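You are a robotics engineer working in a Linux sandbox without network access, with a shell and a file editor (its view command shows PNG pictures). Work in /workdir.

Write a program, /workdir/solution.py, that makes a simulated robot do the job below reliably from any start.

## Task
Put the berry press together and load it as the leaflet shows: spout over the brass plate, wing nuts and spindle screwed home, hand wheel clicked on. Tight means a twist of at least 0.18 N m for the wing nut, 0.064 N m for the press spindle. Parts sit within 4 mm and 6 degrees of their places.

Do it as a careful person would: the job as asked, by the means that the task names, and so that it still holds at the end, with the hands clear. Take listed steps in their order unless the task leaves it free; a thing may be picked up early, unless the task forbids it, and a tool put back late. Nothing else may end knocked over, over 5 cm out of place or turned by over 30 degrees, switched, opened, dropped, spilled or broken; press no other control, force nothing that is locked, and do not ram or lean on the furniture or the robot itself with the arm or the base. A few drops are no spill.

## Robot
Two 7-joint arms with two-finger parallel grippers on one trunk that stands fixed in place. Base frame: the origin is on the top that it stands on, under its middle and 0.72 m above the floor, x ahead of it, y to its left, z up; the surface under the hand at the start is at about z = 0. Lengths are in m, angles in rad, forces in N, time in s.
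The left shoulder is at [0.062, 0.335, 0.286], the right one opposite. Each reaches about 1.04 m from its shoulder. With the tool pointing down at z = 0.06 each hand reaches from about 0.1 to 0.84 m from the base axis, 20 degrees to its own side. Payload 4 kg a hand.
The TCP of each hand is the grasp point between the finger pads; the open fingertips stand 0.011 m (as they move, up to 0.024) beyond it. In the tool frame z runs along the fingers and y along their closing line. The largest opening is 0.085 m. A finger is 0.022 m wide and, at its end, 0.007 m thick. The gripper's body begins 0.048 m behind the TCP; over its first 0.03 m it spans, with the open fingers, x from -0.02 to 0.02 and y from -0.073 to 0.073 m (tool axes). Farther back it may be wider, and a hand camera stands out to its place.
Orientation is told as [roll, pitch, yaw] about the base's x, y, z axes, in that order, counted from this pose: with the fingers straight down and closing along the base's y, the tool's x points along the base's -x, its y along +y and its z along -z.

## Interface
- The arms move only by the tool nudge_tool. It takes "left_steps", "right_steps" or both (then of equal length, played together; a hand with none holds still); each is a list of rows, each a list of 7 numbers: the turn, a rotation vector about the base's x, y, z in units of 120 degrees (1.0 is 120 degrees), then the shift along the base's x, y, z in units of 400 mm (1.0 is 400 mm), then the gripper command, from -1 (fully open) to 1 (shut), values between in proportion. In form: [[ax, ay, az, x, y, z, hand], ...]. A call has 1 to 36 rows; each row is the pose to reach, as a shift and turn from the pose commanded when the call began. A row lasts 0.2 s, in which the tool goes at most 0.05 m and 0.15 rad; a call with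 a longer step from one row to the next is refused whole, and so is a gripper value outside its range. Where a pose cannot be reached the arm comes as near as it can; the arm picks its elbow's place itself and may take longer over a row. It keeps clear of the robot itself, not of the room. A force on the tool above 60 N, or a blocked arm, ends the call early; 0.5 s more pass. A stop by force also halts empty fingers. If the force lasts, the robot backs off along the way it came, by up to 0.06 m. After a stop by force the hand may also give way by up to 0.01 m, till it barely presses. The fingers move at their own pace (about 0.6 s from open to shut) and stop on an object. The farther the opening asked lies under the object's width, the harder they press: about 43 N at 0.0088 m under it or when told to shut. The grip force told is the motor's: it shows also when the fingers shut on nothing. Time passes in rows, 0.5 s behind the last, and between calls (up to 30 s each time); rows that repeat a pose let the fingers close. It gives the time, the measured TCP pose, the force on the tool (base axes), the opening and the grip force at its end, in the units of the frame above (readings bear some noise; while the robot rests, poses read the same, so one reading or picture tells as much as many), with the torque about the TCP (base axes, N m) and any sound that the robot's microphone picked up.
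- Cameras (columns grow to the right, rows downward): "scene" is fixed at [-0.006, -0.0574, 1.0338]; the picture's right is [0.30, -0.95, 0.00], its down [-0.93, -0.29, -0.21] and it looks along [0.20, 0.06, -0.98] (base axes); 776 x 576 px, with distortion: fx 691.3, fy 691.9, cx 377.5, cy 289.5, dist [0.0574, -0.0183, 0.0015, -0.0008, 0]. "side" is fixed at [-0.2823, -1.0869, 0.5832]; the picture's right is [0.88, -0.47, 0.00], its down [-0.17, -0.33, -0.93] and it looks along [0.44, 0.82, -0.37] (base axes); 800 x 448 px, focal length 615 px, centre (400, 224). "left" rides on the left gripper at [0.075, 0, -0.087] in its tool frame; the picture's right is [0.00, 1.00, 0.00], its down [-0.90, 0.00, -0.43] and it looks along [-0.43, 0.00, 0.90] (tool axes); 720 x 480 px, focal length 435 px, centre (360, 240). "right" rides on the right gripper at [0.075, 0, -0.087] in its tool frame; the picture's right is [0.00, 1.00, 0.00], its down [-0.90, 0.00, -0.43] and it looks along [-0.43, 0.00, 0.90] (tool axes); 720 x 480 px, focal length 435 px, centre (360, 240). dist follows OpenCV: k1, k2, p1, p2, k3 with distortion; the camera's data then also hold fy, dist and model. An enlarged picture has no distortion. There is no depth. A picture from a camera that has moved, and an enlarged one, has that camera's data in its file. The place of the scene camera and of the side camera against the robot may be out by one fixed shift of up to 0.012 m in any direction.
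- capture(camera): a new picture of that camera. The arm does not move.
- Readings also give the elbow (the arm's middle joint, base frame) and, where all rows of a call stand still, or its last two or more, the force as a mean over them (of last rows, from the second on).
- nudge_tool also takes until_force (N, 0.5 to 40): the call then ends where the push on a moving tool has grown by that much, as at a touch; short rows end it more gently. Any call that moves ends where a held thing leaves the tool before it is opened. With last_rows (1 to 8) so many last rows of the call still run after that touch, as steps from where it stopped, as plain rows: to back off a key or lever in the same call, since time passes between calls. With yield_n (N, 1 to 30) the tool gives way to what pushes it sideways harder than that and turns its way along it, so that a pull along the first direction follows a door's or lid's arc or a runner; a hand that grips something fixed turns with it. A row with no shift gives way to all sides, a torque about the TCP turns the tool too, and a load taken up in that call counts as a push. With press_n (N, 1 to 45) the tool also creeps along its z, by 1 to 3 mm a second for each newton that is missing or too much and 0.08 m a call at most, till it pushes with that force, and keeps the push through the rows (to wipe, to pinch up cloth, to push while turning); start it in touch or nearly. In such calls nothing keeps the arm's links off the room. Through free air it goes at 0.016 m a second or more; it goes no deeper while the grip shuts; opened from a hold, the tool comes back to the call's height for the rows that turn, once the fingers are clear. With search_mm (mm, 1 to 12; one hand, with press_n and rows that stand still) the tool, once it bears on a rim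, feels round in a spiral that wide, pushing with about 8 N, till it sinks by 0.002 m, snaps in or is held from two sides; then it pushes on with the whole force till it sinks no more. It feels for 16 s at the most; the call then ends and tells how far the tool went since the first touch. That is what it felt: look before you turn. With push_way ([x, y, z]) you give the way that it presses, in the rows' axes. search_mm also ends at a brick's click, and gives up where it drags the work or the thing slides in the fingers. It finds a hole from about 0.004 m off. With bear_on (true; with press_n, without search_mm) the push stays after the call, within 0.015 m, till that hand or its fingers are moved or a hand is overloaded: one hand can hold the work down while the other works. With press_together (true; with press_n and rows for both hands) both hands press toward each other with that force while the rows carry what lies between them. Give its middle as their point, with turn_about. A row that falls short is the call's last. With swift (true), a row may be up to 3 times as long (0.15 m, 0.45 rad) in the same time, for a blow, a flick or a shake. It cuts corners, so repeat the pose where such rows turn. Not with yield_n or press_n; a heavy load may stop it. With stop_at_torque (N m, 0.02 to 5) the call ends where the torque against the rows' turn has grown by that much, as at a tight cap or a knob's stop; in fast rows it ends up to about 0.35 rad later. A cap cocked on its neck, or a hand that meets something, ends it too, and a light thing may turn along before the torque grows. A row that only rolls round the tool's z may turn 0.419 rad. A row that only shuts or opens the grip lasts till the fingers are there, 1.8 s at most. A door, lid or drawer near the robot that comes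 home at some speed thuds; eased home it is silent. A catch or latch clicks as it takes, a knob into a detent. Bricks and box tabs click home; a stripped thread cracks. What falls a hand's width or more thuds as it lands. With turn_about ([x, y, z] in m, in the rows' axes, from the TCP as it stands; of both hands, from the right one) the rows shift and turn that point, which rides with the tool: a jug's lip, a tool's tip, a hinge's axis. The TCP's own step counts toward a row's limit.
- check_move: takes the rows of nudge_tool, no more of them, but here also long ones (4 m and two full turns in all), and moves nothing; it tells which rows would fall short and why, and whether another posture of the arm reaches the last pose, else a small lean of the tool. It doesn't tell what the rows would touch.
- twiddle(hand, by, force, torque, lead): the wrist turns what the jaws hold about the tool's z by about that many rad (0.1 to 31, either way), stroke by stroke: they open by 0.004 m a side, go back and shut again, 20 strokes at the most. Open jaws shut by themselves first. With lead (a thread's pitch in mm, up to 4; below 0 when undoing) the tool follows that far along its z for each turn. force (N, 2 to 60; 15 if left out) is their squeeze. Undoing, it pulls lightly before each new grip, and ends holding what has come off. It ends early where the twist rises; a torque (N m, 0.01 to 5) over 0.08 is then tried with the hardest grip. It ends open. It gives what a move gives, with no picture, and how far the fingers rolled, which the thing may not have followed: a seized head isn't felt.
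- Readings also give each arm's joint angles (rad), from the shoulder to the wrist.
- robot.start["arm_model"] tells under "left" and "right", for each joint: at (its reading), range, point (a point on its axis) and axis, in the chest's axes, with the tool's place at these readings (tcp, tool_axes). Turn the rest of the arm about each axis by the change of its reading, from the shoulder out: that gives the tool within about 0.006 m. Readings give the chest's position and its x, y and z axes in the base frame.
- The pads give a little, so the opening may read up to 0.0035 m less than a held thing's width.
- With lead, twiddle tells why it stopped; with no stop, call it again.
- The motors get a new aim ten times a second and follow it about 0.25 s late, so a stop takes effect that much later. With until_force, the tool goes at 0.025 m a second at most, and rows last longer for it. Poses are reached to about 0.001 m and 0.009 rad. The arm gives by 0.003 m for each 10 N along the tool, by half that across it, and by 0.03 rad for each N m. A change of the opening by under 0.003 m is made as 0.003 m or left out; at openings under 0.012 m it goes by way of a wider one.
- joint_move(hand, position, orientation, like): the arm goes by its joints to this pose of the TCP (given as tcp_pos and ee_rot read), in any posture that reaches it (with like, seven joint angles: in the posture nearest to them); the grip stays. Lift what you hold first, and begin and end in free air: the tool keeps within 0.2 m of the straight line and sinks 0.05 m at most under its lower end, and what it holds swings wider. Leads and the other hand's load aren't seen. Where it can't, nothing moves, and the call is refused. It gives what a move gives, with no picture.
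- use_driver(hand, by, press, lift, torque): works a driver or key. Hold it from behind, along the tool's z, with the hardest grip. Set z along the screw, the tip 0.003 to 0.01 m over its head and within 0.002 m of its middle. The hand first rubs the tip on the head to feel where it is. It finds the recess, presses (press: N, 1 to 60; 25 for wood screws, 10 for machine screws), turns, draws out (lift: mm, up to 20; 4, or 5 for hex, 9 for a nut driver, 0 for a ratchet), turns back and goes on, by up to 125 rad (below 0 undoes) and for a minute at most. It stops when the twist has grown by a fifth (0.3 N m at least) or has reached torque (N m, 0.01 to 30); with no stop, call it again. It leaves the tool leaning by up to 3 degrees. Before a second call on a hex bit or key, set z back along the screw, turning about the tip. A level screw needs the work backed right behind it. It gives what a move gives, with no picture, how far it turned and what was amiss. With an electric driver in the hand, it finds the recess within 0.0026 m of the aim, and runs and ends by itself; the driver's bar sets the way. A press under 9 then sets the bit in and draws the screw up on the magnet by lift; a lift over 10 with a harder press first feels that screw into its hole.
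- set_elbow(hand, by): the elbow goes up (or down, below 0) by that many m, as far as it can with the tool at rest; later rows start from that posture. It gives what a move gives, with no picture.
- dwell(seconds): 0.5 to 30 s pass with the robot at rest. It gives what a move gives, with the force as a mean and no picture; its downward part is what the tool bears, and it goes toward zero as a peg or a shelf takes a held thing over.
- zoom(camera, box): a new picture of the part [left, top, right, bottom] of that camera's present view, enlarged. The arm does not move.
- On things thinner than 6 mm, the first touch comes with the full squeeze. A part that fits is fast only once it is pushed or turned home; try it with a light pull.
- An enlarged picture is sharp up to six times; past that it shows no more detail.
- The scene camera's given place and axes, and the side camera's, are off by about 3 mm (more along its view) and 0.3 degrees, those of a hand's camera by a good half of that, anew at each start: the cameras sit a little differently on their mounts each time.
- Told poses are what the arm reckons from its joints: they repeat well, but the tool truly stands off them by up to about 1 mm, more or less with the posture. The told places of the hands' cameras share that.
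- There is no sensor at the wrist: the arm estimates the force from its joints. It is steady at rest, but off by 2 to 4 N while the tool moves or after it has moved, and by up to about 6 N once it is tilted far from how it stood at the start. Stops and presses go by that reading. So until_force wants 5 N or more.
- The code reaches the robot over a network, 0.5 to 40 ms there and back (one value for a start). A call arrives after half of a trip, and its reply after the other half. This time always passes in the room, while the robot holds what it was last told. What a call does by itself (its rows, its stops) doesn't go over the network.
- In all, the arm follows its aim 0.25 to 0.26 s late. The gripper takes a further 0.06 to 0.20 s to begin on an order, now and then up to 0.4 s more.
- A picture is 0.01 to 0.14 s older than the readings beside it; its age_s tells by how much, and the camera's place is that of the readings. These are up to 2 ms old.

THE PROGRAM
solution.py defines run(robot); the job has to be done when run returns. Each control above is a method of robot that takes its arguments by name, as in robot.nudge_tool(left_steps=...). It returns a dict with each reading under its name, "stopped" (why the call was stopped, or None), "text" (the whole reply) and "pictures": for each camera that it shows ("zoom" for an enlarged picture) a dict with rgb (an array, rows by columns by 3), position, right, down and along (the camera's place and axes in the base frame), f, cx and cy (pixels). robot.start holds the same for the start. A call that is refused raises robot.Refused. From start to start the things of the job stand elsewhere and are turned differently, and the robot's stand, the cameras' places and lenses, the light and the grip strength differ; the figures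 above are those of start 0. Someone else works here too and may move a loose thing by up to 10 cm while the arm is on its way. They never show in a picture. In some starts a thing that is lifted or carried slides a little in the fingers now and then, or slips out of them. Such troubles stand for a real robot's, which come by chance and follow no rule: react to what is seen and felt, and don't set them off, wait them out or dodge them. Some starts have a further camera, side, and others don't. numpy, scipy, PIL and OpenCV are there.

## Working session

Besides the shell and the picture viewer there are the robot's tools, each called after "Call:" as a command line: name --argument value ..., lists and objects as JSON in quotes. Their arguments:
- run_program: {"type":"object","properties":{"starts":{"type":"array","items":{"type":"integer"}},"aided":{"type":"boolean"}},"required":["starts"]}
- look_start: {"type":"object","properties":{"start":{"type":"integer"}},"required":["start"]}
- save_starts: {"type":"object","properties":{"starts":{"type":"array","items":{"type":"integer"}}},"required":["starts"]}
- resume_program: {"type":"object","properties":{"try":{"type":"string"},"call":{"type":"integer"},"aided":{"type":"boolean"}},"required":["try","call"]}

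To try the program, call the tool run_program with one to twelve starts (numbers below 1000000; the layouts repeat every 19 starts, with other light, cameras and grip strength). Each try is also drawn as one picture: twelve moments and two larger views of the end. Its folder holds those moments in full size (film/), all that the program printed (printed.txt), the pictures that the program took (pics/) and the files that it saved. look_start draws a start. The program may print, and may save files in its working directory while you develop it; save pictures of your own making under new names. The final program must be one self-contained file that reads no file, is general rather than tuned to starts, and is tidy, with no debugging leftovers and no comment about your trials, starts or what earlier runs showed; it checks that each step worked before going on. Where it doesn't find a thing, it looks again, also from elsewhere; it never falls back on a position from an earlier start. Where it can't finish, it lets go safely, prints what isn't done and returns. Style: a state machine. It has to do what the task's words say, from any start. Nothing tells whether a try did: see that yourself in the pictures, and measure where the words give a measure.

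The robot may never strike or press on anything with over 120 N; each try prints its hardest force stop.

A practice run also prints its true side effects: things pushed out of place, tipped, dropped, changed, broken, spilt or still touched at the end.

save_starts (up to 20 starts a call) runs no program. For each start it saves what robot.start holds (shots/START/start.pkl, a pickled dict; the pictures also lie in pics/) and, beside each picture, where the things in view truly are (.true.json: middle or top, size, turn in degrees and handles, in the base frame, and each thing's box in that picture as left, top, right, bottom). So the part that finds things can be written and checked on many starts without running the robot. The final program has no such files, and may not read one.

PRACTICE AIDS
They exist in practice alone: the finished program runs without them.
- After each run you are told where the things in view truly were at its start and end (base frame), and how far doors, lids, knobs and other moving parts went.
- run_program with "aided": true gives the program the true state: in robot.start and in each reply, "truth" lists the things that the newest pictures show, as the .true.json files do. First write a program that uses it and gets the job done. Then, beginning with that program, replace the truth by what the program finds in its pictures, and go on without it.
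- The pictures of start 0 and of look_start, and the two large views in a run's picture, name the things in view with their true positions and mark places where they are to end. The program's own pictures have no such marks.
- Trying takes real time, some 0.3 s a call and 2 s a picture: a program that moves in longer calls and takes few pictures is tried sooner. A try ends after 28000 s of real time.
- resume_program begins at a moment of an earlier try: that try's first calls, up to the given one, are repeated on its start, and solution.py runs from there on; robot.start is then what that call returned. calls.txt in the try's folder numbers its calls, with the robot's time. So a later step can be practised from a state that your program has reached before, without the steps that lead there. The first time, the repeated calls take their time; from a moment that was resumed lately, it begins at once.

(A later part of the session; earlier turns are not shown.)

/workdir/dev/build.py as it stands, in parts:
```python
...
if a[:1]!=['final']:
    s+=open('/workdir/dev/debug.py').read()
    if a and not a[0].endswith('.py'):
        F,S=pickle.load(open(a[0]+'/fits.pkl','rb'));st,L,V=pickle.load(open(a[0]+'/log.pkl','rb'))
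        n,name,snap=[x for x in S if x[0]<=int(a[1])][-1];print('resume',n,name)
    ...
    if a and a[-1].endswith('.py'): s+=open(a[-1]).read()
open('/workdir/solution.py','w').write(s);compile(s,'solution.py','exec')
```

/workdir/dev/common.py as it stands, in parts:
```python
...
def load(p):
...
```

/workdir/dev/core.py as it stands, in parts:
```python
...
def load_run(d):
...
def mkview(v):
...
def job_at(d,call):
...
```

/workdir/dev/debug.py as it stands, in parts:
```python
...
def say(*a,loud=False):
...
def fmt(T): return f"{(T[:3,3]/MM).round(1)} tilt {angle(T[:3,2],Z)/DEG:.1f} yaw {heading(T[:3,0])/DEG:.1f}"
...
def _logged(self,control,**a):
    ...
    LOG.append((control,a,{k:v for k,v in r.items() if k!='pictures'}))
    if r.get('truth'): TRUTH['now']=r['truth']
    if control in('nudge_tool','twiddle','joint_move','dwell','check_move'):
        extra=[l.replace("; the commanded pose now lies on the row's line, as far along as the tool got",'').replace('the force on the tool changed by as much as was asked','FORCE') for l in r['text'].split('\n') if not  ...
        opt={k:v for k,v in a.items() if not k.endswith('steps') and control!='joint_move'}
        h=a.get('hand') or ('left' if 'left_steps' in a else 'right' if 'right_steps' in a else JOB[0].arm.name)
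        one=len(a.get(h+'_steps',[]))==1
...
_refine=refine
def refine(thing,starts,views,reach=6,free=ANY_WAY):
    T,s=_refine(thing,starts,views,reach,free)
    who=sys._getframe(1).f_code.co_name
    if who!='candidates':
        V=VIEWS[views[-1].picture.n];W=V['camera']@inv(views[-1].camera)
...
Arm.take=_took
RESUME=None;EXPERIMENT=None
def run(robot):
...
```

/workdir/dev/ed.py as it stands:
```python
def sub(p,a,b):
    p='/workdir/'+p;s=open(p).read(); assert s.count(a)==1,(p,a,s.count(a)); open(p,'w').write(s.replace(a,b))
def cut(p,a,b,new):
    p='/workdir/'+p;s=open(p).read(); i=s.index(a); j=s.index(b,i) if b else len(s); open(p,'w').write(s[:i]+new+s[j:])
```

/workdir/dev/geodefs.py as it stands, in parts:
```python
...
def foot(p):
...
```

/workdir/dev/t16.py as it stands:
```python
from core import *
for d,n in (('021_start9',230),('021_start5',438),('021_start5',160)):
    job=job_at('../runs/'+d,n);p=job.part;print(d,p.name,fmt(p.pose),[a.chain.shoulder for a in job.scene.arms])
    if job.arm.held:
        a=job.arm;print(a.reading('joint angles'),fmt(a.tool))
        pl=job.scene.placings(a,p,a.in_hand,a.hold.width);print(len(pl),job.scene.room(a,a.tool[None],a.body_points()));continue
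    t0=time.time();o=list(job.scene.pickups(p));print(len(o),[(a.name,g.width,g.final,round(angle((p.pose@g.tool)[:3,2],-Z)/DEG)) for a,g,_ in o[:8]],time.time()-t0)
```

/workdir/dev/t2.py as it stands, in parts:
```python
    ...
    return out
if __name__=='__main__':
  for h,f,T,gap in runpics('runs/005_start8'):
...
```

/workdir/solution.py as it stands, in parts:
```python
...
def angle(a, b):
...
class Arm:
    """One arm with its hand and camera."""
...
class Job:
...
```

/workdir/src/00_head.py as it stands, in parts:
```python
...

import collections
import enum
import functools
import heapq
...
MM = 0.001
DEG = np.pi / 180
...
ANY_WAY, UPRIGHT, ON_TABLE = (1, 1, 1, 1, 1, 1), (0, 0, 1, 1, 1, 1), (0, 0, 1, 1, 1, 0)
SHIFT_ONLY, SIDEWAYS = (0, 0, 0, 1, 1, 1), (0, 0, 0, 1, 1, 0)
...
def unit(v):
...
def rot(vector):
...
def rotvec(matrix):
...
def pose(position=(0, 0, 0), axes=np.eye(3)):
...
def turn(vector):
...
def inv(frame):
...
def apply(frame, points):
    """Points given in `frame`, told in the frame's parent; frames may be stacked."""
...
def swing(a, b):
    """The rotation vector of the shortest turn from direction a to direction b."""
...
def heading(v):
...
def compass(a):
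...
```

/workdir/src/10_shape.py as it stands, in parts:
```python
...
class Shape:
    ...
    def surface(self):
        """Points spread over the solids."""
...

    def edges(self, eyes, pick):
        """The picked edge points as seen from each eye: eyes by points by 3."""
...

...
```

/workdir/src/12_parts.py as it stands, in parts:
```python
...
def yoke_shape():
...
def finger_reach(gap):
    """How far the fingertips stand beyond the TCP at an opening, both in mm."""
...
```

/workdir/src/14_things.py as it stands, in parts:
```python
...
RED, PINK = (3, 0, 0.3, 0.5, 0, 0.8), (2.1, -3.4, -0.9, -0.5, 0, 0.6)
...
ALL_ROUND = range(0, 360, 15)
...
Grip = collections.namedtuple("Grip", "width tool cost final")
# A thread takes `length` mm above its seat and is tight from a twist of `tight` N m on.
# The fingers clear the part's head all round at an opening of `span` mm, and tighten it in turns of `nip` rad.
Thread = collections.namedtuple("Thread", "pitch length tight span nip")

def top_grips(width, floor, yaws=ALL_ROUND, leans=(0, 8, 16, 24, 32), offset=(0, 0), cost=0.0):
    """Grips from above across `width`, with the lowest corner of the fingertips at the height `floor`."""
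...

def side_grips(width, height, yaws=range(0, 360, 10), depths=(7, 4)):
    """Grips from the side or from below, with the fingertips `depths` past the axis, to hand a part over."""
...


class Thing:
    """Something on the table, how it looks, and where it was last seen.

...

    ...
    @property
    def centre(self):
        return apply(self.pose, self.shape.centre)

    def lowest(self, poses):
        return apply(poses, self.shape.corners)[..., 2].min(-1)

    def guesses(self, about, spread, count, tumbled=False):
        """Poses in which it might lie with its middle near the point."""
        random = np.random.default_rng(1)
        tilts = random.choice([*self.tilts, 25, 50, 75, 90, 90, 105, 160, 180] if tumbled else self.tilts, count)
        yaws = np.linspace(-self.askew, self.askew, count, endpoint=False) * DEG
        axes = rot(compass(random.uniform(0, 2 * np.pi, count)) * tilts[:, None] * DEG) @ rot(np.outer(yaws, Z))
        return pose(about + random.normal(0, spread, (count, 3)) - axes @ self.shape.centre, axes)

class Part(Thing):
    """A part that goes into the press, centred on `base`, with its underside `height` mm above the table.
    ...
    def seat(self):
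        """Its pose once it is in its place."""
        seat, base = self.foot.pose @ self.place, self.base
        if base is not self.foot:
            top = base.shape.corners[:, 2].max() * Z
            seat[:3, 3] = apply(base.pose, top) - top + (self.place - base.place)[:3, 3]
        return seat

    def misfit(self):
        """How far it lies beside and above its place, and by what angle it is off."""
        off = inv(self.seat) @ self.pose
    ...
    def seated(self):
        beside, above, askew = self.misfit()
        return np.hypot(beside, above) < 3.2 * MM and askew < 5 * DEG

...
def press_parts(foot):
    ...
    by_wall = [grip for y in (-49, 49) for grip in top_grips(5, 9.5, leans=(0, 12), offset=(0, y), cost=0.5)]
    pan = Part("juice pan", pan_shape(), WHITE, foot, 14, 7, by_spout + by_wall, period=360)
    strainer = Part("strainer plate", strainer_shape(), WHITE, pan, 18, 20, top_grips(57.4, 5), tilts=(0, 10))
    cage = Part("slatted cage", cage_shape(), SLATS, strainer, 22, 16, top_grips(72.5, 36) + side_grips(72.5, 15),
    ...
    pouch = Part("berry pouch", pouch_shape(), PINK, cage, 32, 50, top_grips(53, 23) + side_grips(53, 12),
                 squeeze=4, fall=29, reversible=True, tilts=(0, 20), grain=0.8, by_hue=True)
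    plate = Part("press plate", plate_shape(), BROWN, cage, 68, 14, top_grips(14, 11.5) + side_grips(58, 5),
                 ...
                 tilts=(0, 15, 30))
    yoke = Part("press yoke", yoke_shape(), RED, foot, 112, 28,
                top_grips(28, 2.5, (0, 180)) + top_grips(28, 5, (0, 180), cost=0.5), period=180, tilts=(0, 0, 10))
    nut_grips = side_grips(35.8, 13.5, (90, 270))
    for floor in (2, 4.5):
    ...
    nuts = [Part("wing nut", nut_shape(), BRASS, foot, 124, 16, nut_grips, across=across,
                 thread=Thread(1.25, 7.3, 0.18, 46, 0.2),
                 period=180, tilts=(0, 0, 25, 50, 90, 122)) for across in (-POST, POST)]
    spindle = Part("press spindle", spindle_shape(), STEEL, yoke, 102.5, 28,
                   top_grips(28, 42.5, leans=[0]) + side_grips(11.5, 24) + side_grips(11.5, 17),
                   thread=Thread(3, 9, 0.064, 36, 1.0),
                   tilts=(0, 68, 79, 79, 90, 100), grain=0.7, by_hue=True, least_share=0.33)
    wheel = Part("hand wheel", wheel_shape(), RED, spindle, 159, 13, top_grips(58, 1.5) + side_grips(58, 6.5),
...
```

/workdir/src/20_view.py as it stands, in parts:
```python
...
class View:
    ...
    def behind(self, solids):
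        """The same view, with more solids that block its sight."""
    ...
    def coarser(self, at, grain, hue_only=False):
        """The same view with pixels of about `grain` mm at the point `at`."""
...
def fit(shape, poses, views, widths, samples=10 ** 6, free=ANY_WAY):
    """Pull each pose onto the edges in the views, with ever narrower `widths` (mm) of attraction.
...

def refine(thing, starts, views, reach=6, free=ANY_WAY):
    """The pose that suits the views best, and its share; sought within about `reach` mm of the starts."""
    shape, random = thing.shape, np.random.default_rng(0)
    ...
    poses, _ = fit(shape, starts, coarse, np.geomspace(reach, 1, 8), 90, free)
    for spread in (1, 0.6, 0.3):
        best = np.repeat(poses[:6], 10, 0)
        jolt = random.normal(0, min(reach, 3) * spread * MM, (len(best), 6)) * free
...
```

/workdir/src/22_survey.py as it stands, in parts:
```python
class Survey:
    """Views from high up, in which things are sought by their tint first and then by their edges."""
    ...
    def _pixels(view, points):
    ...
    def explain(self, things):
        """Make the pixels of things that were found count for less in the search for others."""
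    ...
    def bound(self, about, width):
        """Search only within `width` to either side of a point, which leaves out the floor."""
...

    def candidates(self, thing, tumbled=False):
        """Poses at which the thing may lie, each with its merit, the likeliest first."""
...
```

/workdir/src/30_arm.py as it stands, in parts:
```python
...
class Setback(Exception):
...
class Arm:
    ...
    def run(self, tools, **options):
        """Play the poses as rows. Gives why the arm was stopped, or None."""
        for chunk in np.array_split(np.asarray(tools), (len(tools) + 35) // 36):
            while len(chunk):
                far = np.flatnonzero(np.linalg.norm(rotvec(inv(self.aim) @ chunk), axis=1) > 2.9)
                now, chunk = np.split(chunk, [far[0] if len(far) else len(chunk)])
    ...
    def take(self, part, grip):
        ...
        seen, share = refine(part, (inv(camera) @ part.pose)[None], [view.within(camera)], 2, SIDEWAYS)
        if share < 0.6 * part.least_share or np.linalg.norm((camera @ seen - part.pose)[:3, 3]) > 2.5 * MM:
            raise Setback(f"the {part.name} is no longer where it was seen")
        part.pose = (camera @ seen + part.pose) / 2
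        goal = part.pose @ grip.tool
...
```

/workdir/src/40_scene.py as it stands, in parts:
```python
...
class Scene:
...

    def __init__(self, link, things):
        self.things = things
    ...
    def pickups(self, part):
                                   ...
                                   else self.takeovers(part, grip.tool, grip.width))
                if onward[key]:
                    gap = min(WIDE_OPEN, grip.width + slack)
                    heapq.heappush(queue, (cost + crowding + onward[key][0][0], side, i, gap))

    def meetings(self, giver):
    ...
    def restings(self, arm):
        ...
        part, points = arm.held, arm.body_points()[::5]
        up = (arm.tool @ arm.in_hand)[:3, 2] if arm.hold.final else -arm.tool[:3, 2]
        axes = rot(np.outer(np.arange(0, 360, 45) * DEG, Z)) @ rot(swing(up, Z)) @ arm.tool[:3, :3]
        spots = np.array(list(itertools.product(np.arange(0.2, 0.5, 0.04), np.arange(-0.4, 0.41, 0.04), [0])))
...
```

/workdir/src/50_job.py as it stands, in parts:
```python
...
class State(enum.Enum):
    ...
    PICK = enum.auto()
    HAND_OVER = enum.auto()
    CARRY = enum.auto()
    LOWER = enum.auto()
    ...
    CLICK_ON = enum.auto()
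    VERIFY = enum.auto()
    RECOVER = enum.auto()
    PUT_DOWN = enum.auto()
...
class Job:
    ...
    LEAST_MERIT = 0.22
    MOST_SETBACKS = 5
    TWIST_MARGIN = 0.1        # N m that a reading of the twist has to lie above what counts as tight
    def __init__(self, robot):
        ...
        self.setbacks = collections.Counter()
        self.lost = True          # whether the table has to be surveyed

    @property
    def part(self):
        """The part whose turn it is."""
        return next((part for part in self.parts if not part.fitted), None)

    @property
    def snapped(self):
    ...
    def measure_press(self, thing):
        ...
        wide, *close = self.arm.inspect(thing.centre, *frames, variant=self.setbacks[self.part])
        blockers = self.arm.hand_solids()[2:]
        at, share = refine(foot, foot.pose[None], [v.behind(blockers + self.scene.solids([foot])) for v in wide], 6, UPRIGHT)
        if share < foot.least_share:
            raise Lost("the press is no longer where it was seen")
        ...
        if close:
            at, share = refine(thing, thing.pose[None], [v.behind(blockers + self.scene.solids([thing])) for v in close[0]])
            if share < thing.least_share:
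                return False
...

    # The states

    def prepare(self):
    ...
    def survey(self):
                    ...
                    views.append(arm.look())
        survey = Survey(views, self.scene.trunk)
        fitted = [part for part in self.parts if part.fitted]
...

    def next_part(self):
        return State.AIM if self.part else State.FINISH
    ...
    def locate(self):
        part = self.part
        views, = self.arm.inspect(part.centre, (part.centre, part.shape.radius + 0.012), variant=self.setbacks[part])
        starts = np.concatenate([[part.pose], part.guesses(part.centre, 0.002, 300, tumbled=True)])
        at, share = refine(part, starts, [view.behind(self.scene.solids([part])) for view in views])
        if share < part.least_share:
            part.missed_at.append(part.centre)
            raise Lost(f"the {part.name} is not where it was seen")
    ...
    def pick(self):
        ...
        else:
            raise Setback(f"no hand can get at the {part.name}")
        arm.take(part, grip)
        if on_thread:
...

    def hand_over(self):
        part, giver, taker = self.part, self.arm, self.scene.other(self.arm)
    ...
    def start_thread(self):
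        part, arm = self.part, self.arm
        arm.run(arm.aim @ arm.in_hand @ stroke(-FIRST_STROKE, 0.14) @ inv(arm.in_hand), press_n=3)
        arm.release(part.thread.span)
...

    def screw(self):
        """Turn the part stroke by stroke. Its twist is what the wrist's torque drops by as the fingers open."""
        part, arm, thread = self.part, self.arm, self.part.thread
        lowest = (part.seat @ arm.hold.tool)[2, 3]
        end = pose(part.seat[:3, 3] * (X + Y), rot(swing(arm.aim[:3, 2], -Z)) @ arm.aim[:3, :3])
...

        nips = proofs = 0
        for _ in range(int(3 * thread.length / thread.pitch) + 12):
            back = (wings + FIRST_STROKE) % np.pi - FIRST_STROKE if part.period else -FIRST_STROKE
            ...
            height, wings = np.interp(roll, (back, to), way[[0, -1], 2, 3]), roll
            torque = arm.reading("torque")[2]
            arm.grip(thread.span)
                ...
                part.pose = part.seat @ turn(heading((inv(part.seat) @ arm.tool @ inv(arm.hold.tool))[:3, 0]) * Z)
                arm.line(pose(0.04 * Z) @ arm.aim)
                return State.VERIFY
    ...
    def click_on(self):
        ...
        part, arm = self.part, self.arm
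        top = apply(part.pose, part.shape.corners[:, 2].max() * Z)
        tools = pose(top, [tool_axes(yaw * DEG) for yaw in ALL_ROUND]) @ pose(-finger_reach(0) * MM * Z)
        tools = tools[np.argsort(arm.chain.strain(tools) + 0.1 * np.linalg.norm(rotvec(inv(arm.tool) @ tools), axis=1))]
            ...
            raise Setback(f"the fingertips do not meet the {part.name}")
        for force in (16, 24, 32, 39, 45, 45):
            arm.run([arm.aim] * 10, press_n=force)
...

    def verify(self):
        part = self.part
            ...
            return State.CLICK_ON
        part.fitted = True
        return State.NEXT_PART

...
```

Call:
resume_program --try "021_start6" --call 175 --aided true

```text
start 6: the program ran to its end; ended at 259 s after 10 calls; force stops 0; side effects: none; picture: runs/022_start6/film.png
truly, at the start (base frame, m): press foot middle [0.239, 0.066, 0.07], turned -76.0 degrees; juice pan middle [0.425, 0.215, 0.022], turned 108.0 degrees; strainer plate middle [0.206, 0.26, 0.015], turned -48.0 degrees; slatted cage middle [0.224, 0.404, 0.04], turned -130.0 degrees; berry pouch middle [0.257, -0.123, 0.028], turned -75.0 degrees; press plate middle [0.177, -0.268, 0.012], turned 80.0 degrees; thrust block middle [0.22, -0.339, 0.011], turned -15.0 degrees; press yoke middle [0.47, -0.236, 0.019], turned -176.0 degrees; wing nut middle [0.372, -0.165, 0.02], turned -132.0 degrees; wing nut middle [0.38, -0.063, 0.012], turned 128.0 degrees; press spindle middle [0.502, -0.29, 0.016], turned -9.0 degrees; hand wheel middle [0.432, 0.437, 0.019], turned -174.0 degrees; left berry press parts board middle [0.355, 0.323, 0.005], turned -85.0 degrees; berry press leaflet middle [0.621, 0.045, 0.133], turned -90.0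 degrees; right berry press parts board middle [0.357, -0.195, 0.019], turned -90.0 degrees
truly, at the end (base frame, m): press foot middle [0.239, 0.066, 0.07], turned -76.0 degrees; juice pan middle [0.233, 0.066, 0.026], turned -76.0 degrees; strainer plate middle [0.244, 0.068, 0.025], turned 56.0 degrees; slatted cage middle [0.246, 0.069, 0.052], turned 168.0 degrees; berry pouch middle [0.246, 0.069, 0.05], turned -50.0 degrees; press plate middle [0.177, -0.268, 0.012], turned 80.0 degrees; thrust block middle [0.22, -0.339, 0.011], turned -15.0 degrees; press yoke middle [0.47, -0.236, 0.019], turned -176.0 degrees; wing nut middle [0.372, -0.165, 0.02], turned -132.0 degrees; wing nut middle [0.38, -0.063, 0.012], turned 128.0 degrees; press spindle middle [0.502, -0.29, 0.016], turned -9.0 degrees; hand wheel middle [0.432, 0.437, 0.019], turned -174.0 degrees; left berry press parts board middle [0.355, 0.323, 0.005], turned -85.0 degrees; right berry press parts board middle [0.357, -0.195, 0.019], turned -90.0 degrees; berry press leaflet middle [0.621, 0.045, 0.133], turned -90.0 degrees
touch t249 [ 2.1  0.1 59. ] q7 -0.41 F [-1.3 -0.5  4.1] M [ 0.32 -0.1  -0.11] gap 0.0 [0.251, 0.068, 0.05] -50.0 0 -76.0 stopped in row 16 (right hand): the force on the tool change
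drag3 t251 [ 1.6  0.1 59.1] q7 -0.41 F [-0.1  0.6  1.4] M [ 0.2  -0.01 -0.1 ] gap 0.0 [0.251, 0.068, 0.05] -50.0 0 -76.0 None
drag3 t252 [ 0.7 -0.2 59.1] q7 -0.41 F [ 0.3 -0.2  4.1] M [ 0.19 -0.09 -0.11] gap 0.0 [0.25, 0.068, 0.05] -50.0 0 -76.0 None
drag3 t254 [-1.8 -0.5 58.7] q7 -0.42 F [-1.6  0.8  1.7] M [ 0.14 -0.26 -0.12] gap 0.0 [0.249, 0.068, 0.05] -50.0 0 -76.0 None
drag6 t255 [-2.  -0.2 58.7] q7 -0.42 F [-0.2  0.3  5.2] M [ 0.04 -0.3  -0.08] gap 0.0 [0.249, 0.068, 0.05] -50.0 0 -76.0 None
drag6 t257 [-3.3  0.  58.9] q7 -0.43 F [ 0.8 -0.2  7.8] M [ 0.18 -0.31 -0.13] gap 0.0 [0.248, 0.068, 0.05] -50.0 0 -76.0 None
drag6 t258 [-4.4  0.  58.9] q7 -0.43 F [0.6 1.7 5.1] M [-0.04 -0.26 -0.06] gap 0.0 [0.247, 0.069, 0.05] -50.0 0 -76.0 None
up t260 [-6.3  0.  76.8] q7 -0.40 F [-1.3  2.   0.6] M [-0.22 -0.19 -0.15] gap 0.0 [0.246, 0.069, 0.05] -50.0 0 -76.0 None
fitted 3/11 real 25 cpu 1
```

```bash
cd /workdir/dev && python - <<'E'
from ed import *
p='src/00_head.py'
sub(p,'import collections\n','import collections\nimport contextlib\n')

p='src/14_things.py'
cut(p,'def side_grips','class Thing','''def side_grips(width, height, yaws=range(0, 360, 10), depths=(7, 4), offset=(0, 0)):
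    """Grips from the side or from below, with the fingertips `depths` past the axis, to pass a part on or shift it."""
    leans = [side * lean for lean in range(45, 166, 15) for side in (-1, 1)]
    return [Grip(width, pose(MM * np.array([*offset, height]), rot(yaw * DEG * Z) @ rot(lean * DEG * Y) @ DOWN)
                 @ pose((depth - finger_reach(width)) * MM * Z), 2 - 0.1 * depth + abs(abs(lean) - 95) / 100, False)
            for yaw, lean, depth in itertools.product(yaws, leans, depths)]


''')
cut(p,'''        seat, base = self.foot.pose @ self.place''','    def misfit','''        seat, base = self.foot.pose @ self.place, self.base
        if base is not self.foot:
            top = base.shape.corners[:, 2].max() * Z
            astray = apply(base.pose, top) - apply(self.foot.pose @ base.place, top)
            seat[:3, 3] += astray - np.clip(0.3 * astray, -0.4 * MM, 0.4 * MM)
        return seat

''')
sub(p,'"""Its pose once it is in its place."""','"""Its pose once it is in its place: on its base, and a little nearer to the middle of the press."""')
sub(p,'return np.hypot(beside, above) < 3.2 * MM and askew < 5 * DEG','return np.hypot(beside, above) < (8 if self.fall else 3.2) * MM and askew < 5 * DEG')
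sub(p,'by_spout + by_wall, period=360)','by_spout + by_wall + upturned, period=360)')
sub(p,'    pan = Part(','    upturned = side_grips(18, 15, [90, 270], offset=(0, -68))\n    pan = Part(')
sub(p,'top_grips(57.4, 5), tilts','top_grips(57.4, 5) + side_grips(57.4, 12, depths=[2]),\n                    tilts')
sub(p,'''    yoke = Part("press yoke", yoke_shape(), RED, foot, 112, 28,
                top_grips(28, 2.5, (0, 180)) + top_grips(28, 5, (0, 180), cost=0.5), period=180, tilts=(0, 0, 10))
''','''    yoke_grips = top_grips(28, 2.5, (0, 180)) + top_grips(28, 5, (0, 180), cost=0.5)
    for x in (-45, 45):
        yoke_grips += side_grips(28, 6, (0, 180), offset=(x, 0))
        yoke_grips += [Grip(12, pose(6 * MM * Z, rot(side * 90 * DEG * X)) @ grip.tool, 1.5 + grip.cost, False)
                       for side in (-1, 1) for grip in top_grips(12, -8, (0, 180), offset=(x, 0))]
    yoke = Part("press yoke", yoke_shape(), RED, foot, 112, 28, yoke_grips, period=180, tilts=(0, 0, 10))
''')
sub(p,'''top_grips(28, 42.5, leans=[0]) + side_grips(11.5, 24) + side_grips(11.5, 17),
                   thread=Thread(3, 9, 0.064, 36, 1.0),
                   tilts''','''top_grips(28, 42.5, leans=[0]) + side_grips(11.5, 24) + side_grips(11.5, 17) + side_grips(28, 50),
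                   thread=Thread(3, 9, 0.064, 36, 1.0),
                   tilts''')
sub(p,'tilts=(0, 20), grain=0.8, by_hue=True)','tilts=(0, 20), grain=0.8, by_hue=True, least_share=0.3)')
sub(p,'''        axes = rot(compass(random''','''        axes = rot(compass(random''')

p='src/20_view.py'
sub(p,'''    for spread in (1, 0.6, 0.3):
''','''    if spin:
        spun = poses[0] @ turn(np.outer(np.arange(0, thing.period, 6) * DEG, Z))
        poses, _ = fit(shape, np.concatenate([poses[:6], spun]), coarse, (3, 2, 1.5, 1), 240, free)
    for spread in (1, 0.6, 0.3):
''')
sub(p,'''def refine(thing, starts, views, reach=6, free=ANY_WAY):
    """The pose that suits the views best, and its share; sought within about `reach` mm of the starts."""''','''def refine(thing, starts, views, reach=6, free=ANY_WAY, spin=False):
    """The pose that suits the views best, and its share.

    It is sought within about `reach` mm of the starts, and with `spin` at every turn about the thing's own axis.
    """''')

p='src/22_survey.py'
cut(p,'    def candidates(',None,'''    def _maps(self, thing):
        return [np.clip(look @ thing.tint[:-1] - thing.tint[-1], 0, 1) * weights
                for look, weights in zip(self.looks, self.weights)]

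    def _spots(self, thing, maps, grid, region):
        """The places of the grid that have the thing's tint over about its size, the clearest first."""
        plan = np.maximum(self._likeness(maps, grid) + 0.7, 0)
        size = 0.4 * thing.shape.radius / self.CELL
        blobs = (cv2.GaussianBlur(plan, (0, 0), size) - 0.9 * cv2.GaussianBlur(plan, (0, 0), 2 * size)) * region
        peaks = (blobs >= cv2.dilate(blobs, np.ones((5, 5), np.uint8))) & (blobs > 0.2 * blobs.max())
        return grid[peaks][np.argsort(-blobs[peaks])]

    def _views_of(self, thing, spot):
        if thing.shape.radius > 0.2:
            return self.views
        views = [view for view, weights in zip(self.views, self.weights) if weights[self._pixels(view, spot)]]
        return sorted(views, key=lambda view: np.linalg.norm(view.eye - spot))[:4]

    def _judge(self, thing, maps, starts, views):
        """The merit and the pose of the best fit from these starts."""
        best, share = refine(thing, starts, views, free=thing.free, spin=thing.period == 2 * thing.askew)
        like = self._likeness(maps, apply(best, thing.shape.skin)).mean()
        misses = sum(np.linalg.norm(apply(best, thing.shape.centre) - at) < 0.012 for at in thing.missed_at)
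        return share * (1.3 + like) * len(views) / (len(views) + 1) / (1 + 0.4 * misses), best

    def _search(self, thing, maps, spot, views, tumbled, free):
        """Two finds near the spot: from the rough poses that suit the tint, and from those that suit the edges."""
        shape = thing.shape
        near, around = (thing.guesses(spot, spread * shape.radius, count * (1 + 2 * tumbled), tumbled)
                        for spread, count in ((0.15, 1500), (0.5, 600)))
        if free is ON_TABLE:
            for poses in (near, around):
                poses[:, 2, 3] += 0.005 - thing.lowest(poses)
        widths = np.geomspace(max(5, 0.1 * shape.radius / MM), 3, 4)
        by_tint = near[np.argsort(-self._likeness(maps, apply(near, shape.skin)).mean(1))[:160:2]]
        by_edges = fit(shape, around, views, widths[:3], 36, free)[0][:60]
        return [self._judge(thing, maps, fit(shape, poses, views, widths, 60, free)[0], views)
                for poses in (by_tint, by_edges)]

    def at(self, thing, place, solids):
        """The find, if the place is in view, of the thing lying just there among the solids."""
        views = [view.behind(solids) for view in self._views_of(thing, apply(place, thing.shape.centre))]
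        return [self._judge(thing, self._maps(thing), place[None], views)] if views else []

    def on_table(self, thing, tumbled):
        """Finds of the thing on the table; each is a merit and a pose."""
        maps, found = self._maps(thing), []
        for rank, spot in enumerate(self._spots(thing, maps, self.GRID, self.table)[:14]):
            if any(merit > max(0.33, 0.75 - 0.07 * rank) for merit, _ in found):
                break
            if views := self._views_of(thing, spot):
                found += [(merit / (1 + max(0, abs(thing.lowest(at) - 0.005) - 0.008) / 0.015), at)
                          for merit, at in self._search(thing, maps, spot, views, tumbled, ON_TABLE)]
        return found

    def on_press(self, part, solids):
        """Finds of a part that may have fallen on the press, which is made of the solids."""
        maps, found = self._maps(part), []
        region = np.linalg.norm((self.GRID - part.foot.centre)[..., :2], axis=2) < 0.11
        for lift in np.arange(0.012, part.place[2, 3] + 0.05, 0.025):
            for spot in self._spots(part, maps, self.GRID + lift * Z, region)[:2]:
                if views := [view.behind(solids) for view in self._views_of(part, spot)]:
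                    found += self._search(part, maps, spot, views, True, UPRIGHT)
        return [(merit, at) for merit, at in found
                if np.mean(clearance(apply(at, part.shape.skin)[:, None], solids) < -2 * MM) < 0.05]


''')
sub('src/10_shape.py','''    def edges(self, eyes''','''    @property
    def skin(self):
        """Some fifty of these points."""
        return self.surface[::len(self.surface) // 50 + 1]

    def edges(self, eyes''')

p='src/30_arm.py'
sub(p,'''        for chunk in np.array_split(np.asarray(tools), (len(tools) + 35) // 36):
            while len(chunk):
''','''        astray = False
        for chunk in np.array_split(np.asarray(tools), (len(tools) + 33) // 34):
            while len(chunk):
                if astray:
                    chunk = np.concatenate([stepped([self.aim, chunk[0]]), chunk[1:]])
''')
sub(p,'''        if share < 0.6 * part.least_share or np.linalg.norm((camera @ seen - part.pose)[:3, 3]) > 2.5 * MM:
            raise Setback(f"the {part.name} is no longer where it was seen")
''','''        if share < 0.25:
            raise Lost(f"the {part.name} is no longer where it was seen")
        if np.linalg.norm((camera @ seen - part.pose)[:3, 3]) > 2.5 * MM:
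            raise Setback(f"the {part.name} has shifted")
''')

p='src/40_scene.py'
sub(p,'''                if onward[key]:
                    gap = min(WIDE_OPEN, grip.width + slack)
                    heapq.heappush(queue, (cost + crowding + onward[key][0][0], side, i, gap))
''','''                cost += crowding + (onward[key][0][0] if onward[key] else self.DETOUR)
                heapq.heappush(queue, (cost, side, i, min(WIDE_OPEN, grip.width + slack)))
''')
sub(p,'''    def __init__(self, link, things):''','''    DETOUR = 4        # the cost of a grip that only serves to put a part down somewhere else

    def __init__(self, link, things):''')
sub(p,'''        up = (arm.tool @ arm.in_hand)[:3, 2] if arm.hold.final else -arm.tool[:3, 2]
''','''        lean = swing(-arm.tool[:3, 2], (arm.tool @ arm.in_hand)[:3, 2])
        up = rot(unit(lean) * np.interp(np.linalg.norm(lean) / DEG, (0, 45, 80, 85), (0, 45, 45, 0)) * DEG) @ -arm.tool[:3, 2]
''')
s=open('/workdir/'+p).read().rstrip('\n')+'''

    def shoves(self, part):
        """Yield the arm and two tool poses for each way to push the part into the open with shut fingers."""
        others, (tips, rest) = self.obstacles(None, [part]), hand_points(0, 0)
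        body, ways = apply(part.pose, part.shape.surface), compass(np.array(ALL_ROUND) * DEG)
        low, high = body[:, 2].min(), body[:, 2].max()
        options = []
        for way, length in itertools.product(ways, (0.025, 0.05)):
            room = clearance(body + np.outer(np.linspace(0, length, 9), way)[:, None], others)
            if room.min() < min(room[0], 0) - MM:
                continue
            end = part.centre + length * way
            openness = clearance((end + (part.shape.radius + 0.01) * ways)[:, None], others, 0.015).mean() / 0.005
            outside = np.maximum(np.abs(end - (0.37, part.foot.centre[1], 0)) - (0.17, 0.4, 1), 0).sum() / 0.03
            for share, quarter, lean, arm in itertools.product((0.12, 0.3, 0.5, 0.75), range(4), (0, 0.45), self.arms):
                tool = pose((*part.centre[:2], low + share * (high - low)),
                            tool_axes(heading(way) + quarter * np.pi / 2, lean)) @ pose(-finger_reach(0) * MM * Z)
                options.append((arm.chain.strain(tool) + share + lean + outside - openness, arm, tool, way, length))
        for cost, arm, tool, way, length in sorted(options, key=lambda option: option[0]):
            if np.isinf(cost):
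                return
            backs = pose(np.outer(np.arange(part.shape.radius + 0.035, 0, -0.002), -way)) @ tool
            touches = clearance(apply(backs, np.vstack([tips, rest])), [(part.shape, part.pose)], 0.005) < 0.001
            first = backs[max(0, np.argmax(touches) - 2)]
            sweep = pose(np.outer(np.linspace(0, length + 0.005, 6), way)) @ first
            if touches.any() and self.room(None, sweep, tips, [part]).min() > 0.8 * MM \\
                    and self.room(None, sweep, rest, [part]).min() > 3 * MM:
                yield arm, first, sweep[-1]


'''
open('/workdir/'+p,'w').write(s)

p='src/50_job.py'
sub(p,'    HAND_OVER = enum.auto()\n','    SHOVE = enum.auto()\n    HAND_OVER = enum.auto()\n')
sub(p,'    VERIFY = enum.auto()\n','    CENTRE = enum.auto()\n    VERIFY = enum.auto()\n')
sub(p,'MOST_SETBACKS = 5','MOST_SETBACKS = 7')
sub(p,'''        self.lost = True ''','''        self.drags = 0            # how often a part has been dragged toward the middle
        self.lost = True ''')
sub(p,'''            at, share = refine(thing, thing.pose[None], [v.behind(blockers + self.scene.solids([thing])) for v in close[0]])
''','''            views = [view.behind(self.scene.solids([thing])) for view in close[0]]
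            at, share = (refine(thing, thing.seat[None], views, 4, SIDEWAYS) if thing.shape.rounded
                         else refine(thing, thing.pose[None], views, spin=bool(thing.period and thing.thread)))
''')
sub(p,'''        blockers = self.arm.hand_solids()[2:]
        at, share = refine(foot, foot.pose[None], [v.behind(blockers + self.scene.solids([foot])) for v in wide], 6, UPRIGHT)
''','''        at, share = refine(foot, foot.pose[None], [view.behind(self.scene.solids([foot])) for view in wide], 6, UPRIGHT)
''')
cut(p,'        survey = Survey(views','    def next_part','''            if self.foot.pose is not None:
                with contextlib.suppress(Setback):
                    pair, = arm.inspect(self.foot.centre, (self.foot.centre, 0.125), variant=attempt)
                    views += [view.coarser(self.foot.centre, 1) for view in pair]
        survey, fitted = Survey(views, self.scene.trunk), [part for part in self.parts if part.fitted]
        found = list(fitted)
        for thing in sorted(self.scene.things, key=lambda thing: thing is not self.leaflet and tuple(thing.tint) != RED):
            if thing in fitted:
                continue
            at = self.find(survey, thing, found)
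            if thing is not self.foot:
                thing.pose = at
            elif at is None:
                raise Lost("the press foot is not to be seen")
            else:
                self.move_press(at)
                survey.bound(thing.centre, 0.66 if attempt else 0.56)
            if at is not None:
                found.append(thing)
                survey.explain([thing, *fitted] if thing is self.foot else [thing])
        self.aimed, self.lost = None, False
        return State.NEXT_PART

''')
sub(p,'''    # The states
''','''    def find(self, survey, thing, found):
        """The likeliest pose of the thing, or None; it cannot be one of the things that are `found` already."""
        press = [(part.shape, part.pose) for part in self.parts if part.fitted]
        astray = thing is self.part and any(self.setbacks.values())
        places = [] if thing.pose is None else [thing.pose]
        finds = []
        if astray:
            press.append((self.foot.shape, self.foot.pose))
            places.append(thing.seat)
            finds += survey.on_press(thing, press)
        stayed = [(1.15 * merit, at) for place in places for merit, at in survey.at(thing, place, press)]
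        if astray or not any(merit > 0.7 for merit, _ in stayed):
            finds += survey.on_table(thing, tumbled=astray)
        twins = [other.centre for other in found if other.name == thing.name]
        finds = [(merit, at) for merit, at in finds + stayed if merit > self.LEAST_MERIT
                 and all(np.linalg.norm(apply(at, thing.shape.centre) - twin) > 0.6 * thing.shape.radius for twin in twins)]
        return max(finds, key=lambda find: find[0])[1] if finds else None

    def touch(self, part):
        """Set the shut fingertips on top of a part."""
        arm, top = self.arm, apply(part.pose, part.shape.corners[:, 2].max() * Z)
        tools = pose(top, [tool_axes(yaw * DEG) for yaw in ALL_ROUND]) @ pose(-finger_reach(0) * MM * Z)
        tools = tools[np.argsort(arm.chain.strain(tools) + 0.1 * np.linalg.norm(rotvec(inv(arm.tool) @ tools), axis=1))]
        arm.grip(0)
        if not any(arm.go(pose(HOVER * Z) @ tool, [tool]) for tool in tools[:8]):
            raise Setback(f"the {arm.name} hand cannot get at the {part.name}")
        if not arm.line(arm.aim @ pose((HOVER + 0.006) * Z), speed=0.008, until_force=5):
            raise Setback(f"the fingertips do not meet the {part.name}")

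    # The states
''')
cut(p,'''        top = apply(part.pose, part.shape.corners[:, 2].max() * Z)
        tools''','        for force in','        self.touch(part)\n')
sub(p,'''    def verify(self):''','''    def centre(self):
        """Drag a part that has bounced aside to the middle of the press, under a light touch."""
        part, arm = self.part, self.arm
        self.touch(part)
        shift = (self.foot.pose - part.pose)[:3, 3] * (X + Y)
        arm.run(pose(np.outer(np.linspace(0, 1, 8), shift)) @ arm.aim, press_n=4)
        arm.line(pose(0.03 * Z) @ arm.aim, speed=0.05)
        self.drags += 1
        return State.VERIFY

    def verify(self):''')
sub(p,'''        part.fitted = True
''','''        if part.fall and np.linalg.norm((self.foot.pose - part.pose)[:2, 3]) > (2 + 0.4 * self.drags) * MM:
            return State.CENTRE
        part.fitted = True
''')
cut(p,'        views, = self.arm.inspect(part.centre','        if share < part.least_share:\n            part.missed','''        frame = part.centre, 1.2 * part.shape.radius + 0.009
        try:
            views, = self.arm.inspect(part.centre, frame, variant=self.setbacks[part])
        except Setback:
            views, = self.use(self.scene.other(self.arm)).inspect(part.centre, frame, variant=self.setbacks[part])
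        starts = np.concatenate([[part.pose], part.guesses(part.centre, 0.002, 300, tumbled=True)])
        at, share = refine(part, starts, [view.behind(self.scene.solids([part])) for view in views], spin=bool(part.period))
''')
cut(p,'''        else:
            raise Setback(f"no hand can get at''','    def hand_over','''        else:
            return State.SHOVE
        arm.take(part, grip)
        if on_thread:
            arm.release(part.thread.span)
            arm.run(arm.aim @ stroke(FIRST_STROKE))
            return State.SCREW
        if arm.line(pose(0.025 * Z) @ arm.aim, speed=0.025, until_force=10):
            if arm.feels():
                arm.release(gap)
            raise Setback(f"the {part.name} did not come up with the hand")
        self.link.heard = ""
        return State.CARRY if grip.final else State.HAND_OVER

    def shove(self):
        """Push a part that no hand can take out into the open."""
        part = self.part
        for arm, first, last in itertools.islice(self.scene.shoves(part), self.setbacks[part], 30):
            self.use(arm).asked_gap = 0
            if arm.go(pose(0.05 * Z) @ first, [first, last]):
                if not arm.line(first, speed=0.025, until_force=6):
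                    arm.line(last, speed=0.02, until_force=8)
                raise Lost(f"the {part.name} had to be pushed into the open")
        raise Lost(f"no hand can get at the {part.name}")

''')
cut(p,'''        arm.run(arm.aim @ arm.in_hand @ stroke(-FIRST''','    def screw','''        stopped = arm.run(arm.aim @ arm.in_hand @ stroke(-FIRST_STROKE, 0.14) @ inv(arm.in_hand), press_n=3)
        arm.release(part.thread.span)
        if stopped:
            raise Setback(f"the {part.name} does not start on its thread")
        return State.SCREW

''')
cut(p,'        lowest = (part.seat @ arm.hold.tool)','        wings = ','''        lowest = (part.seat @ thread.grip)[2, 3]
        end = pose(part.seat[:3, 3] * (X + Y), rot(swing(arm.aim[:3, 2], -Z)) @ arm.aim[:3, :3])
        height, roll = lowest + np.clip(part.misfit()[1], 0, (thread.length - 0.5 * thread.pitch) * MM), 0.0
        arm.line(pose(height * Z) @ end, speed=0.04)
''')
sub(p,'        lowest = (part.seat @ thread.grip)[2, 3]','        lowest = part.seat[2, 3] + thread.tcp * MM')
sub(p,'        nips = proofs = 0\n','        nips, proofs = 2 * bool(self.setbacks[part]), 0\n')
cut(p,'''            torque = arm.reading("torque")[2]''','''                arm.line(pose(0.04 * Z) @ arm.aim)''','''            force, torque = arm.reading("force"), arm.reading("torque")[2]
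            arm.grip(thread.span)
            end[:2, 3] += 0.07 * MM * np.clip(force - arm.reading("force"), -6, 6)[:2]
            proof = int(np.clip((torque - arm.reading("torque")[2] - thread.tight) / self.TWIST_MARGIN, 0, 2))
            nips = 4 if stopped or proof else max(0, nips - 1)
            proofs = proofs + proof if nips else 0
            if proofs >= 2 + (height > lowest + 2 * MM):
                part.pose = part.seat @ turn(heading((inv(part.seat) @ arm.tool)[:3, 0]) * Z)
''')
p='src/14_things.py'
sub(p,'''# The fingers clear the part's head all round at an opening of `span` mm, and tighten it in turns of `nip` rad.
Thread = collections.namedtuple("Thread", "pitch length tight span nip")''','''# The fingers clear the part's head all round at an opening of `span` mm, and tighten it in turns of `nip` rad,
# with the TCP `tcp` mm above the part's underside.
Thread = collections.namedtuple("Thread", "pitch length tight span nip tcp")''')
sub(p,'46, 0.2)','46, 0.2, 27.5)');sub(p,'36, 1.0)','36, 1.0, 66.5)')
p='dev/debug.py'
sub(p,'''def refine(thing,starts,views,reach=6,free=ANY_WAY):
    T,s=_refine(thing,starts,views,reach,free)''','''def refine(thing,starts,views,reach=6,free=ANY_WAY,spin=False):
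    T,s=_refine(thing,starts,views,reach,free,spin)''')
sub(p,"if who!='candidates':","if who!='_judge':")
E
sed -n 1,32p ../src/22_survey.py | grep -n "weights"
```

```text
8:        self.views, self.looks, self.weights = views, [], []
21:            self.weights.append(unhidden.astype(np.float32))
31:        for view, weights in zip(self.views, self.weights):
32:            weights[view.covered([(thing.shape, thing.pose) for thing in things]) & (weights > 0)] = 0.15
```

```bash
cd /workdir/dev && python - <<'E'
from ed import *
p='src/22_survey.py'
cut(p,'    def _maps(','    def _views_of','''    def _maps(self, thing, everywhere=False):
        """For each view, how much each pixel has the thing's tint; `everywhere` also where others were found."""
        return [np.clip(look @ thing.tint[:-1] - thing.tint[-1], 0, 1) * (weights > 0 if everywhere else weights)
                for look, weights in zip(self.looks, self.weights)]

    def _spots(self, thing, maps, region, lifts=(0,)):
        """Yield the places, `lifts` above the grid, that have the thing's tint over about its size; the clearest first."""
        size, peaks, taken = 0.4 * thing.shape.radius / self.CELL, [], []
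        for lift in lifts:
            grid = self.GRID + lift * Z
            plan = np.maximum(self._likeness(maps, grid) + 0.7, 0)
            blobs = (cv2.GaussianBlur(plan, (0, 0), size) - 0.9 * cv2.GaussianBlur(plan, (0, 0), 2 * size)) * region
            peak = (blobs >= cv2.dilate(blobs, np.ones((5, 5), np.uint8))) & (blobs > 0.2 * blobs.max())
            peaks += zip(blobs[peak], grid[peak])
        for _, spot in sorted(peaks, key=lambda peak: -peak[0]):
            if all(np.linalg.norm((spot - other) * (1, 1, 0.25)) > 0.011 for other in taken):
                taken.append(spot)
                yield spot

''')
sub(p,'self._judge(thing, self._maps(thing), place[None], views)','self._judge(thing, self._maps(thing, True), place[None], views)')
sub(p,'enumerate(self._spots(thing, maps, self.GRID, self.table)[:14])','zip(range(14), self._spots(thing, maps, self.table))')
cut(p,'        maps, found = self._maps(part), []','        return [(merit, at) for merit, at in found','''        maps, found = self._maps(part, True), []
        region = np.linalg.norm((self.GRID - part.foot.centre)[..., :2], axis=2) < 0.11
        lifts = np.arange(0.005, part.place[2, 3] + 0.04, 0.015)
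        for spot in itertools.islice(self._spots(part, maps, region, lifts), 8):
            if views := [view.behind(solids) for view in self._views_of(part, spot)]:
                found += self._search(part, maps, spot, views, True, UPRIGHT)
''')
sub(p,'spin=thing.period == 2 * thing.askew)','spin=(thing.period, thing.askew) == (360, 180))')
p='dev/debug.py'
sub(p,'RESUME=None;','''DROP=0;DROPPED=collections.Counter();RND=[None]
_travel=Arm.travel
def _travelled(self,way):
    if DROP and self.held and TAG[0].startswith(('carry','hand_over')) and not DROPPED[self.held] and RND[0].random()<DROP:
        DROPPED[self.held]+=1;k=int(RND[0].integers(1,len(way)+1));g=self.asked_gap
        say(f"DROP {self.held.name} row {k}/{len(way)} at",(way[k-1][:3,3]/MM).round(),loud=True)
        self.run(way[:k]);self.grip(min(85,self.gap+25));self.grip(g)
        raise Setback('test drop')
    return _travel(self,way)
Arm.travel=_travelled
_find=Job.find
def _found(self,survey,thing,found):
    at=_find(self,survey,thing,found);c=[t for t in TRUTH.get('all',{}).values() if thing.name in t['name']]
    if c:
        t=min(c,key=lambda t:np.linalg.norm(apply(at,thing.shape.centre)-t['centre'])) if at is not None else c[0]
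        e=99 if at is None else np.linalg.norm((apply(at,thing.shape.centre)-t['centre'])[:2])/MM
        if e>6 or thing is self.part: say('   found',thing.name,at is not None and fmt(at),f"err {e:.0f} true",t['centre'],t.get('tilt',0),loud=e>6)
    elif at is None: say('   NOT found',thing.name,loud=True)
    return at
Job.find=_found
RESUME=None;''')
sub(p,"    if r.get('truth'): TRUTH['now']=r['truth']\n","""    if r.get('truth'):
        TRUTH['now']=r['truth'];A=TRUTH.setdefault('all',{})
        if not TAG[0].startswith('survey'): A.clear()
        A.update({(t['name'],*np.round(t['centre'],2)):t for t in r['truth']})
""")
sub(p,"    t0=time.time()\n    for s in State","    t0=time.time();RND[0]=np.random.default_rng(int(abs(robot.start['left_tcp_pos'][0])*1e5))\n    for s in State")
sub('dev/build.py',"open('/workdir/solution.py'","import os\ns=s.replace('DROP=0;','DROP=%s;'%os.environ.get('DROP',0))\nopen('/workdir/solution.py'")
E
cat > t8.py <<'E'
"""survey vs truth: t8.py RUNDIR[:CALL]...  (replays Job.survey's search on saved pictures)"""
from core import *
def replay(d,call=0):
    st,L,V=load_run(d);S=pickle.load(open(d+'/fits.pkl','rb'))[1]
    i=[k for k,x in enumerate(S) if x[1]=='survey' and x[0]>=call][0];a,b=S[i][0],S[i+1][0]
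    job=job_at(d,a);job.setbacks[job.part]=int(call>20)
    vs=[v for v in V if a<v['call']<=b and (not v['at'] or v['at'][1]>.05)]
    views=[mkview(v).coarser(job.foot.centre,1) if v['at'] else mkview(v) for v in vs]
    tr=list({(t['name'],*np.round(t['centre'],2)):t for v in vs for t in v['truth'] or []}.values())
    return job,views,tr
def search(job,views,only=None):
    survey=Survey(views,job.scene.trunk);fitted=[p for p in job.parts if p.fitted];found=list(fitted)
    for th in sorted(job.scene.things,key=lambda t:t is not job.leaflet and tuple(t.tint)!=RED):
        if th in fitted: continue
        t0=time.time();at=job.find(survey,th,found) if not only or th is only else th.pose
        if th is job.foot: job.move_press(at);survey.bound(th.centre,.66 if any(job.setbacks.values()) else .56)
        th.pose=at
        if at is not None: found.append(th);survey.explain([th,*fitted] if th is job.foot else [th])
        yield th,time.time()-t0,survey
if __name__=='__main__':
  for x in sys.argv[1:]:
    d,_,c=x.partition(':');job,views,tr=replay(d,int(c or 0));T=0
    for th,dt,_ in search(job,views):
        T+=dt;mine=[t for t in tr if th.name in t['name']]
        if th.pose is None: print(x[-14:],th.name,'NONE');continue
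        if not mine: continue
        t=min(mine,key=lambda t:np.linalg.norm(t['centre']-th.centre));e=(th.centre-t['centre'])/MM
        if np.abs(e[:2]).max()>4 or abs(angle(th.pose[:3,2],Z)/DEG-t.get('tilt',0))>12: print(x[-14:],th.name,e.round(),fmt(th.pose),t)
    print(x[-14:],f'{T:.0f}s')
E
./par.sh t8.py ../runs/021_start3 ../runs/021_start4:111 ../runs/021_start5:107 ../runs/021_start2:465; python t16.py
```

```text
uns/021_start3 30s
021_start4:111 25s
021_start5:107 strainer plate [ 220. -290.   21.] [354.6 -55.6  35. ] tilt 173.8 yaw -145.9 {'name': 'strainer plate', 'centre': [0.134, 0.234, 0.007], 'size': [0.092, 0.092, 0.014], 'yaw': -49.0, 'tilt': 0, 'foot_top_z': [0.0, 0.014]}
021_start5:107 26s
021_start2:465 hand wheel [-2. -0. -1.] [487.4 498.4   9.4] tilt 16.5 yaw 64.6 {'name': 'hand wheel', 'centre': [0.487, 0.498, 0.019], 'size': [0.058, 0.058, 0.017], 'yaw': -36.0, 'tilt': 0, 'foot_top_z': [0.01, 0.027]}
021_start2:465 wing nut NONE
021_start2:465 29s
021_start9 thrust block [ 212.6 -400.3    8.4] tilt 31.0 yaw -42.7 [array([0.062, 0.335, 0.286]), array([ 0.063, -0.335,  0.286])]
24 [('left', 34, True, 11), ('left', 34, True, 19), ('left', 34, False, 47), ('right', 34, False, 32), ('right', 34, False, 30), ('right', 34, False, 30), ('right', 34, False, 22), ('right', 34, False, 18)] 3.212655544281006
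021_start5 wing nut [ 502.9 -344.     6.7] tilt 91.5 yaw -104.1 [array([0.062, 0.335, 0.286]), array([ 0.056, -0.334,  0.286])]
0 [] 0.1994187831878662
021_start5 strainer plate [134.  234.5  -0. ] tilt 0.5 yaw 50.9 [array([0.062, 0.335, 0.286]), array([ 0.056, -0.334,  0.286])]
[ 1.189  0.93  -0.335  1.316  0.157  0.962 -1.389] [135.7 234.4  51.3] tilt 171.9 yaw 5.8
10 [0.011]
```

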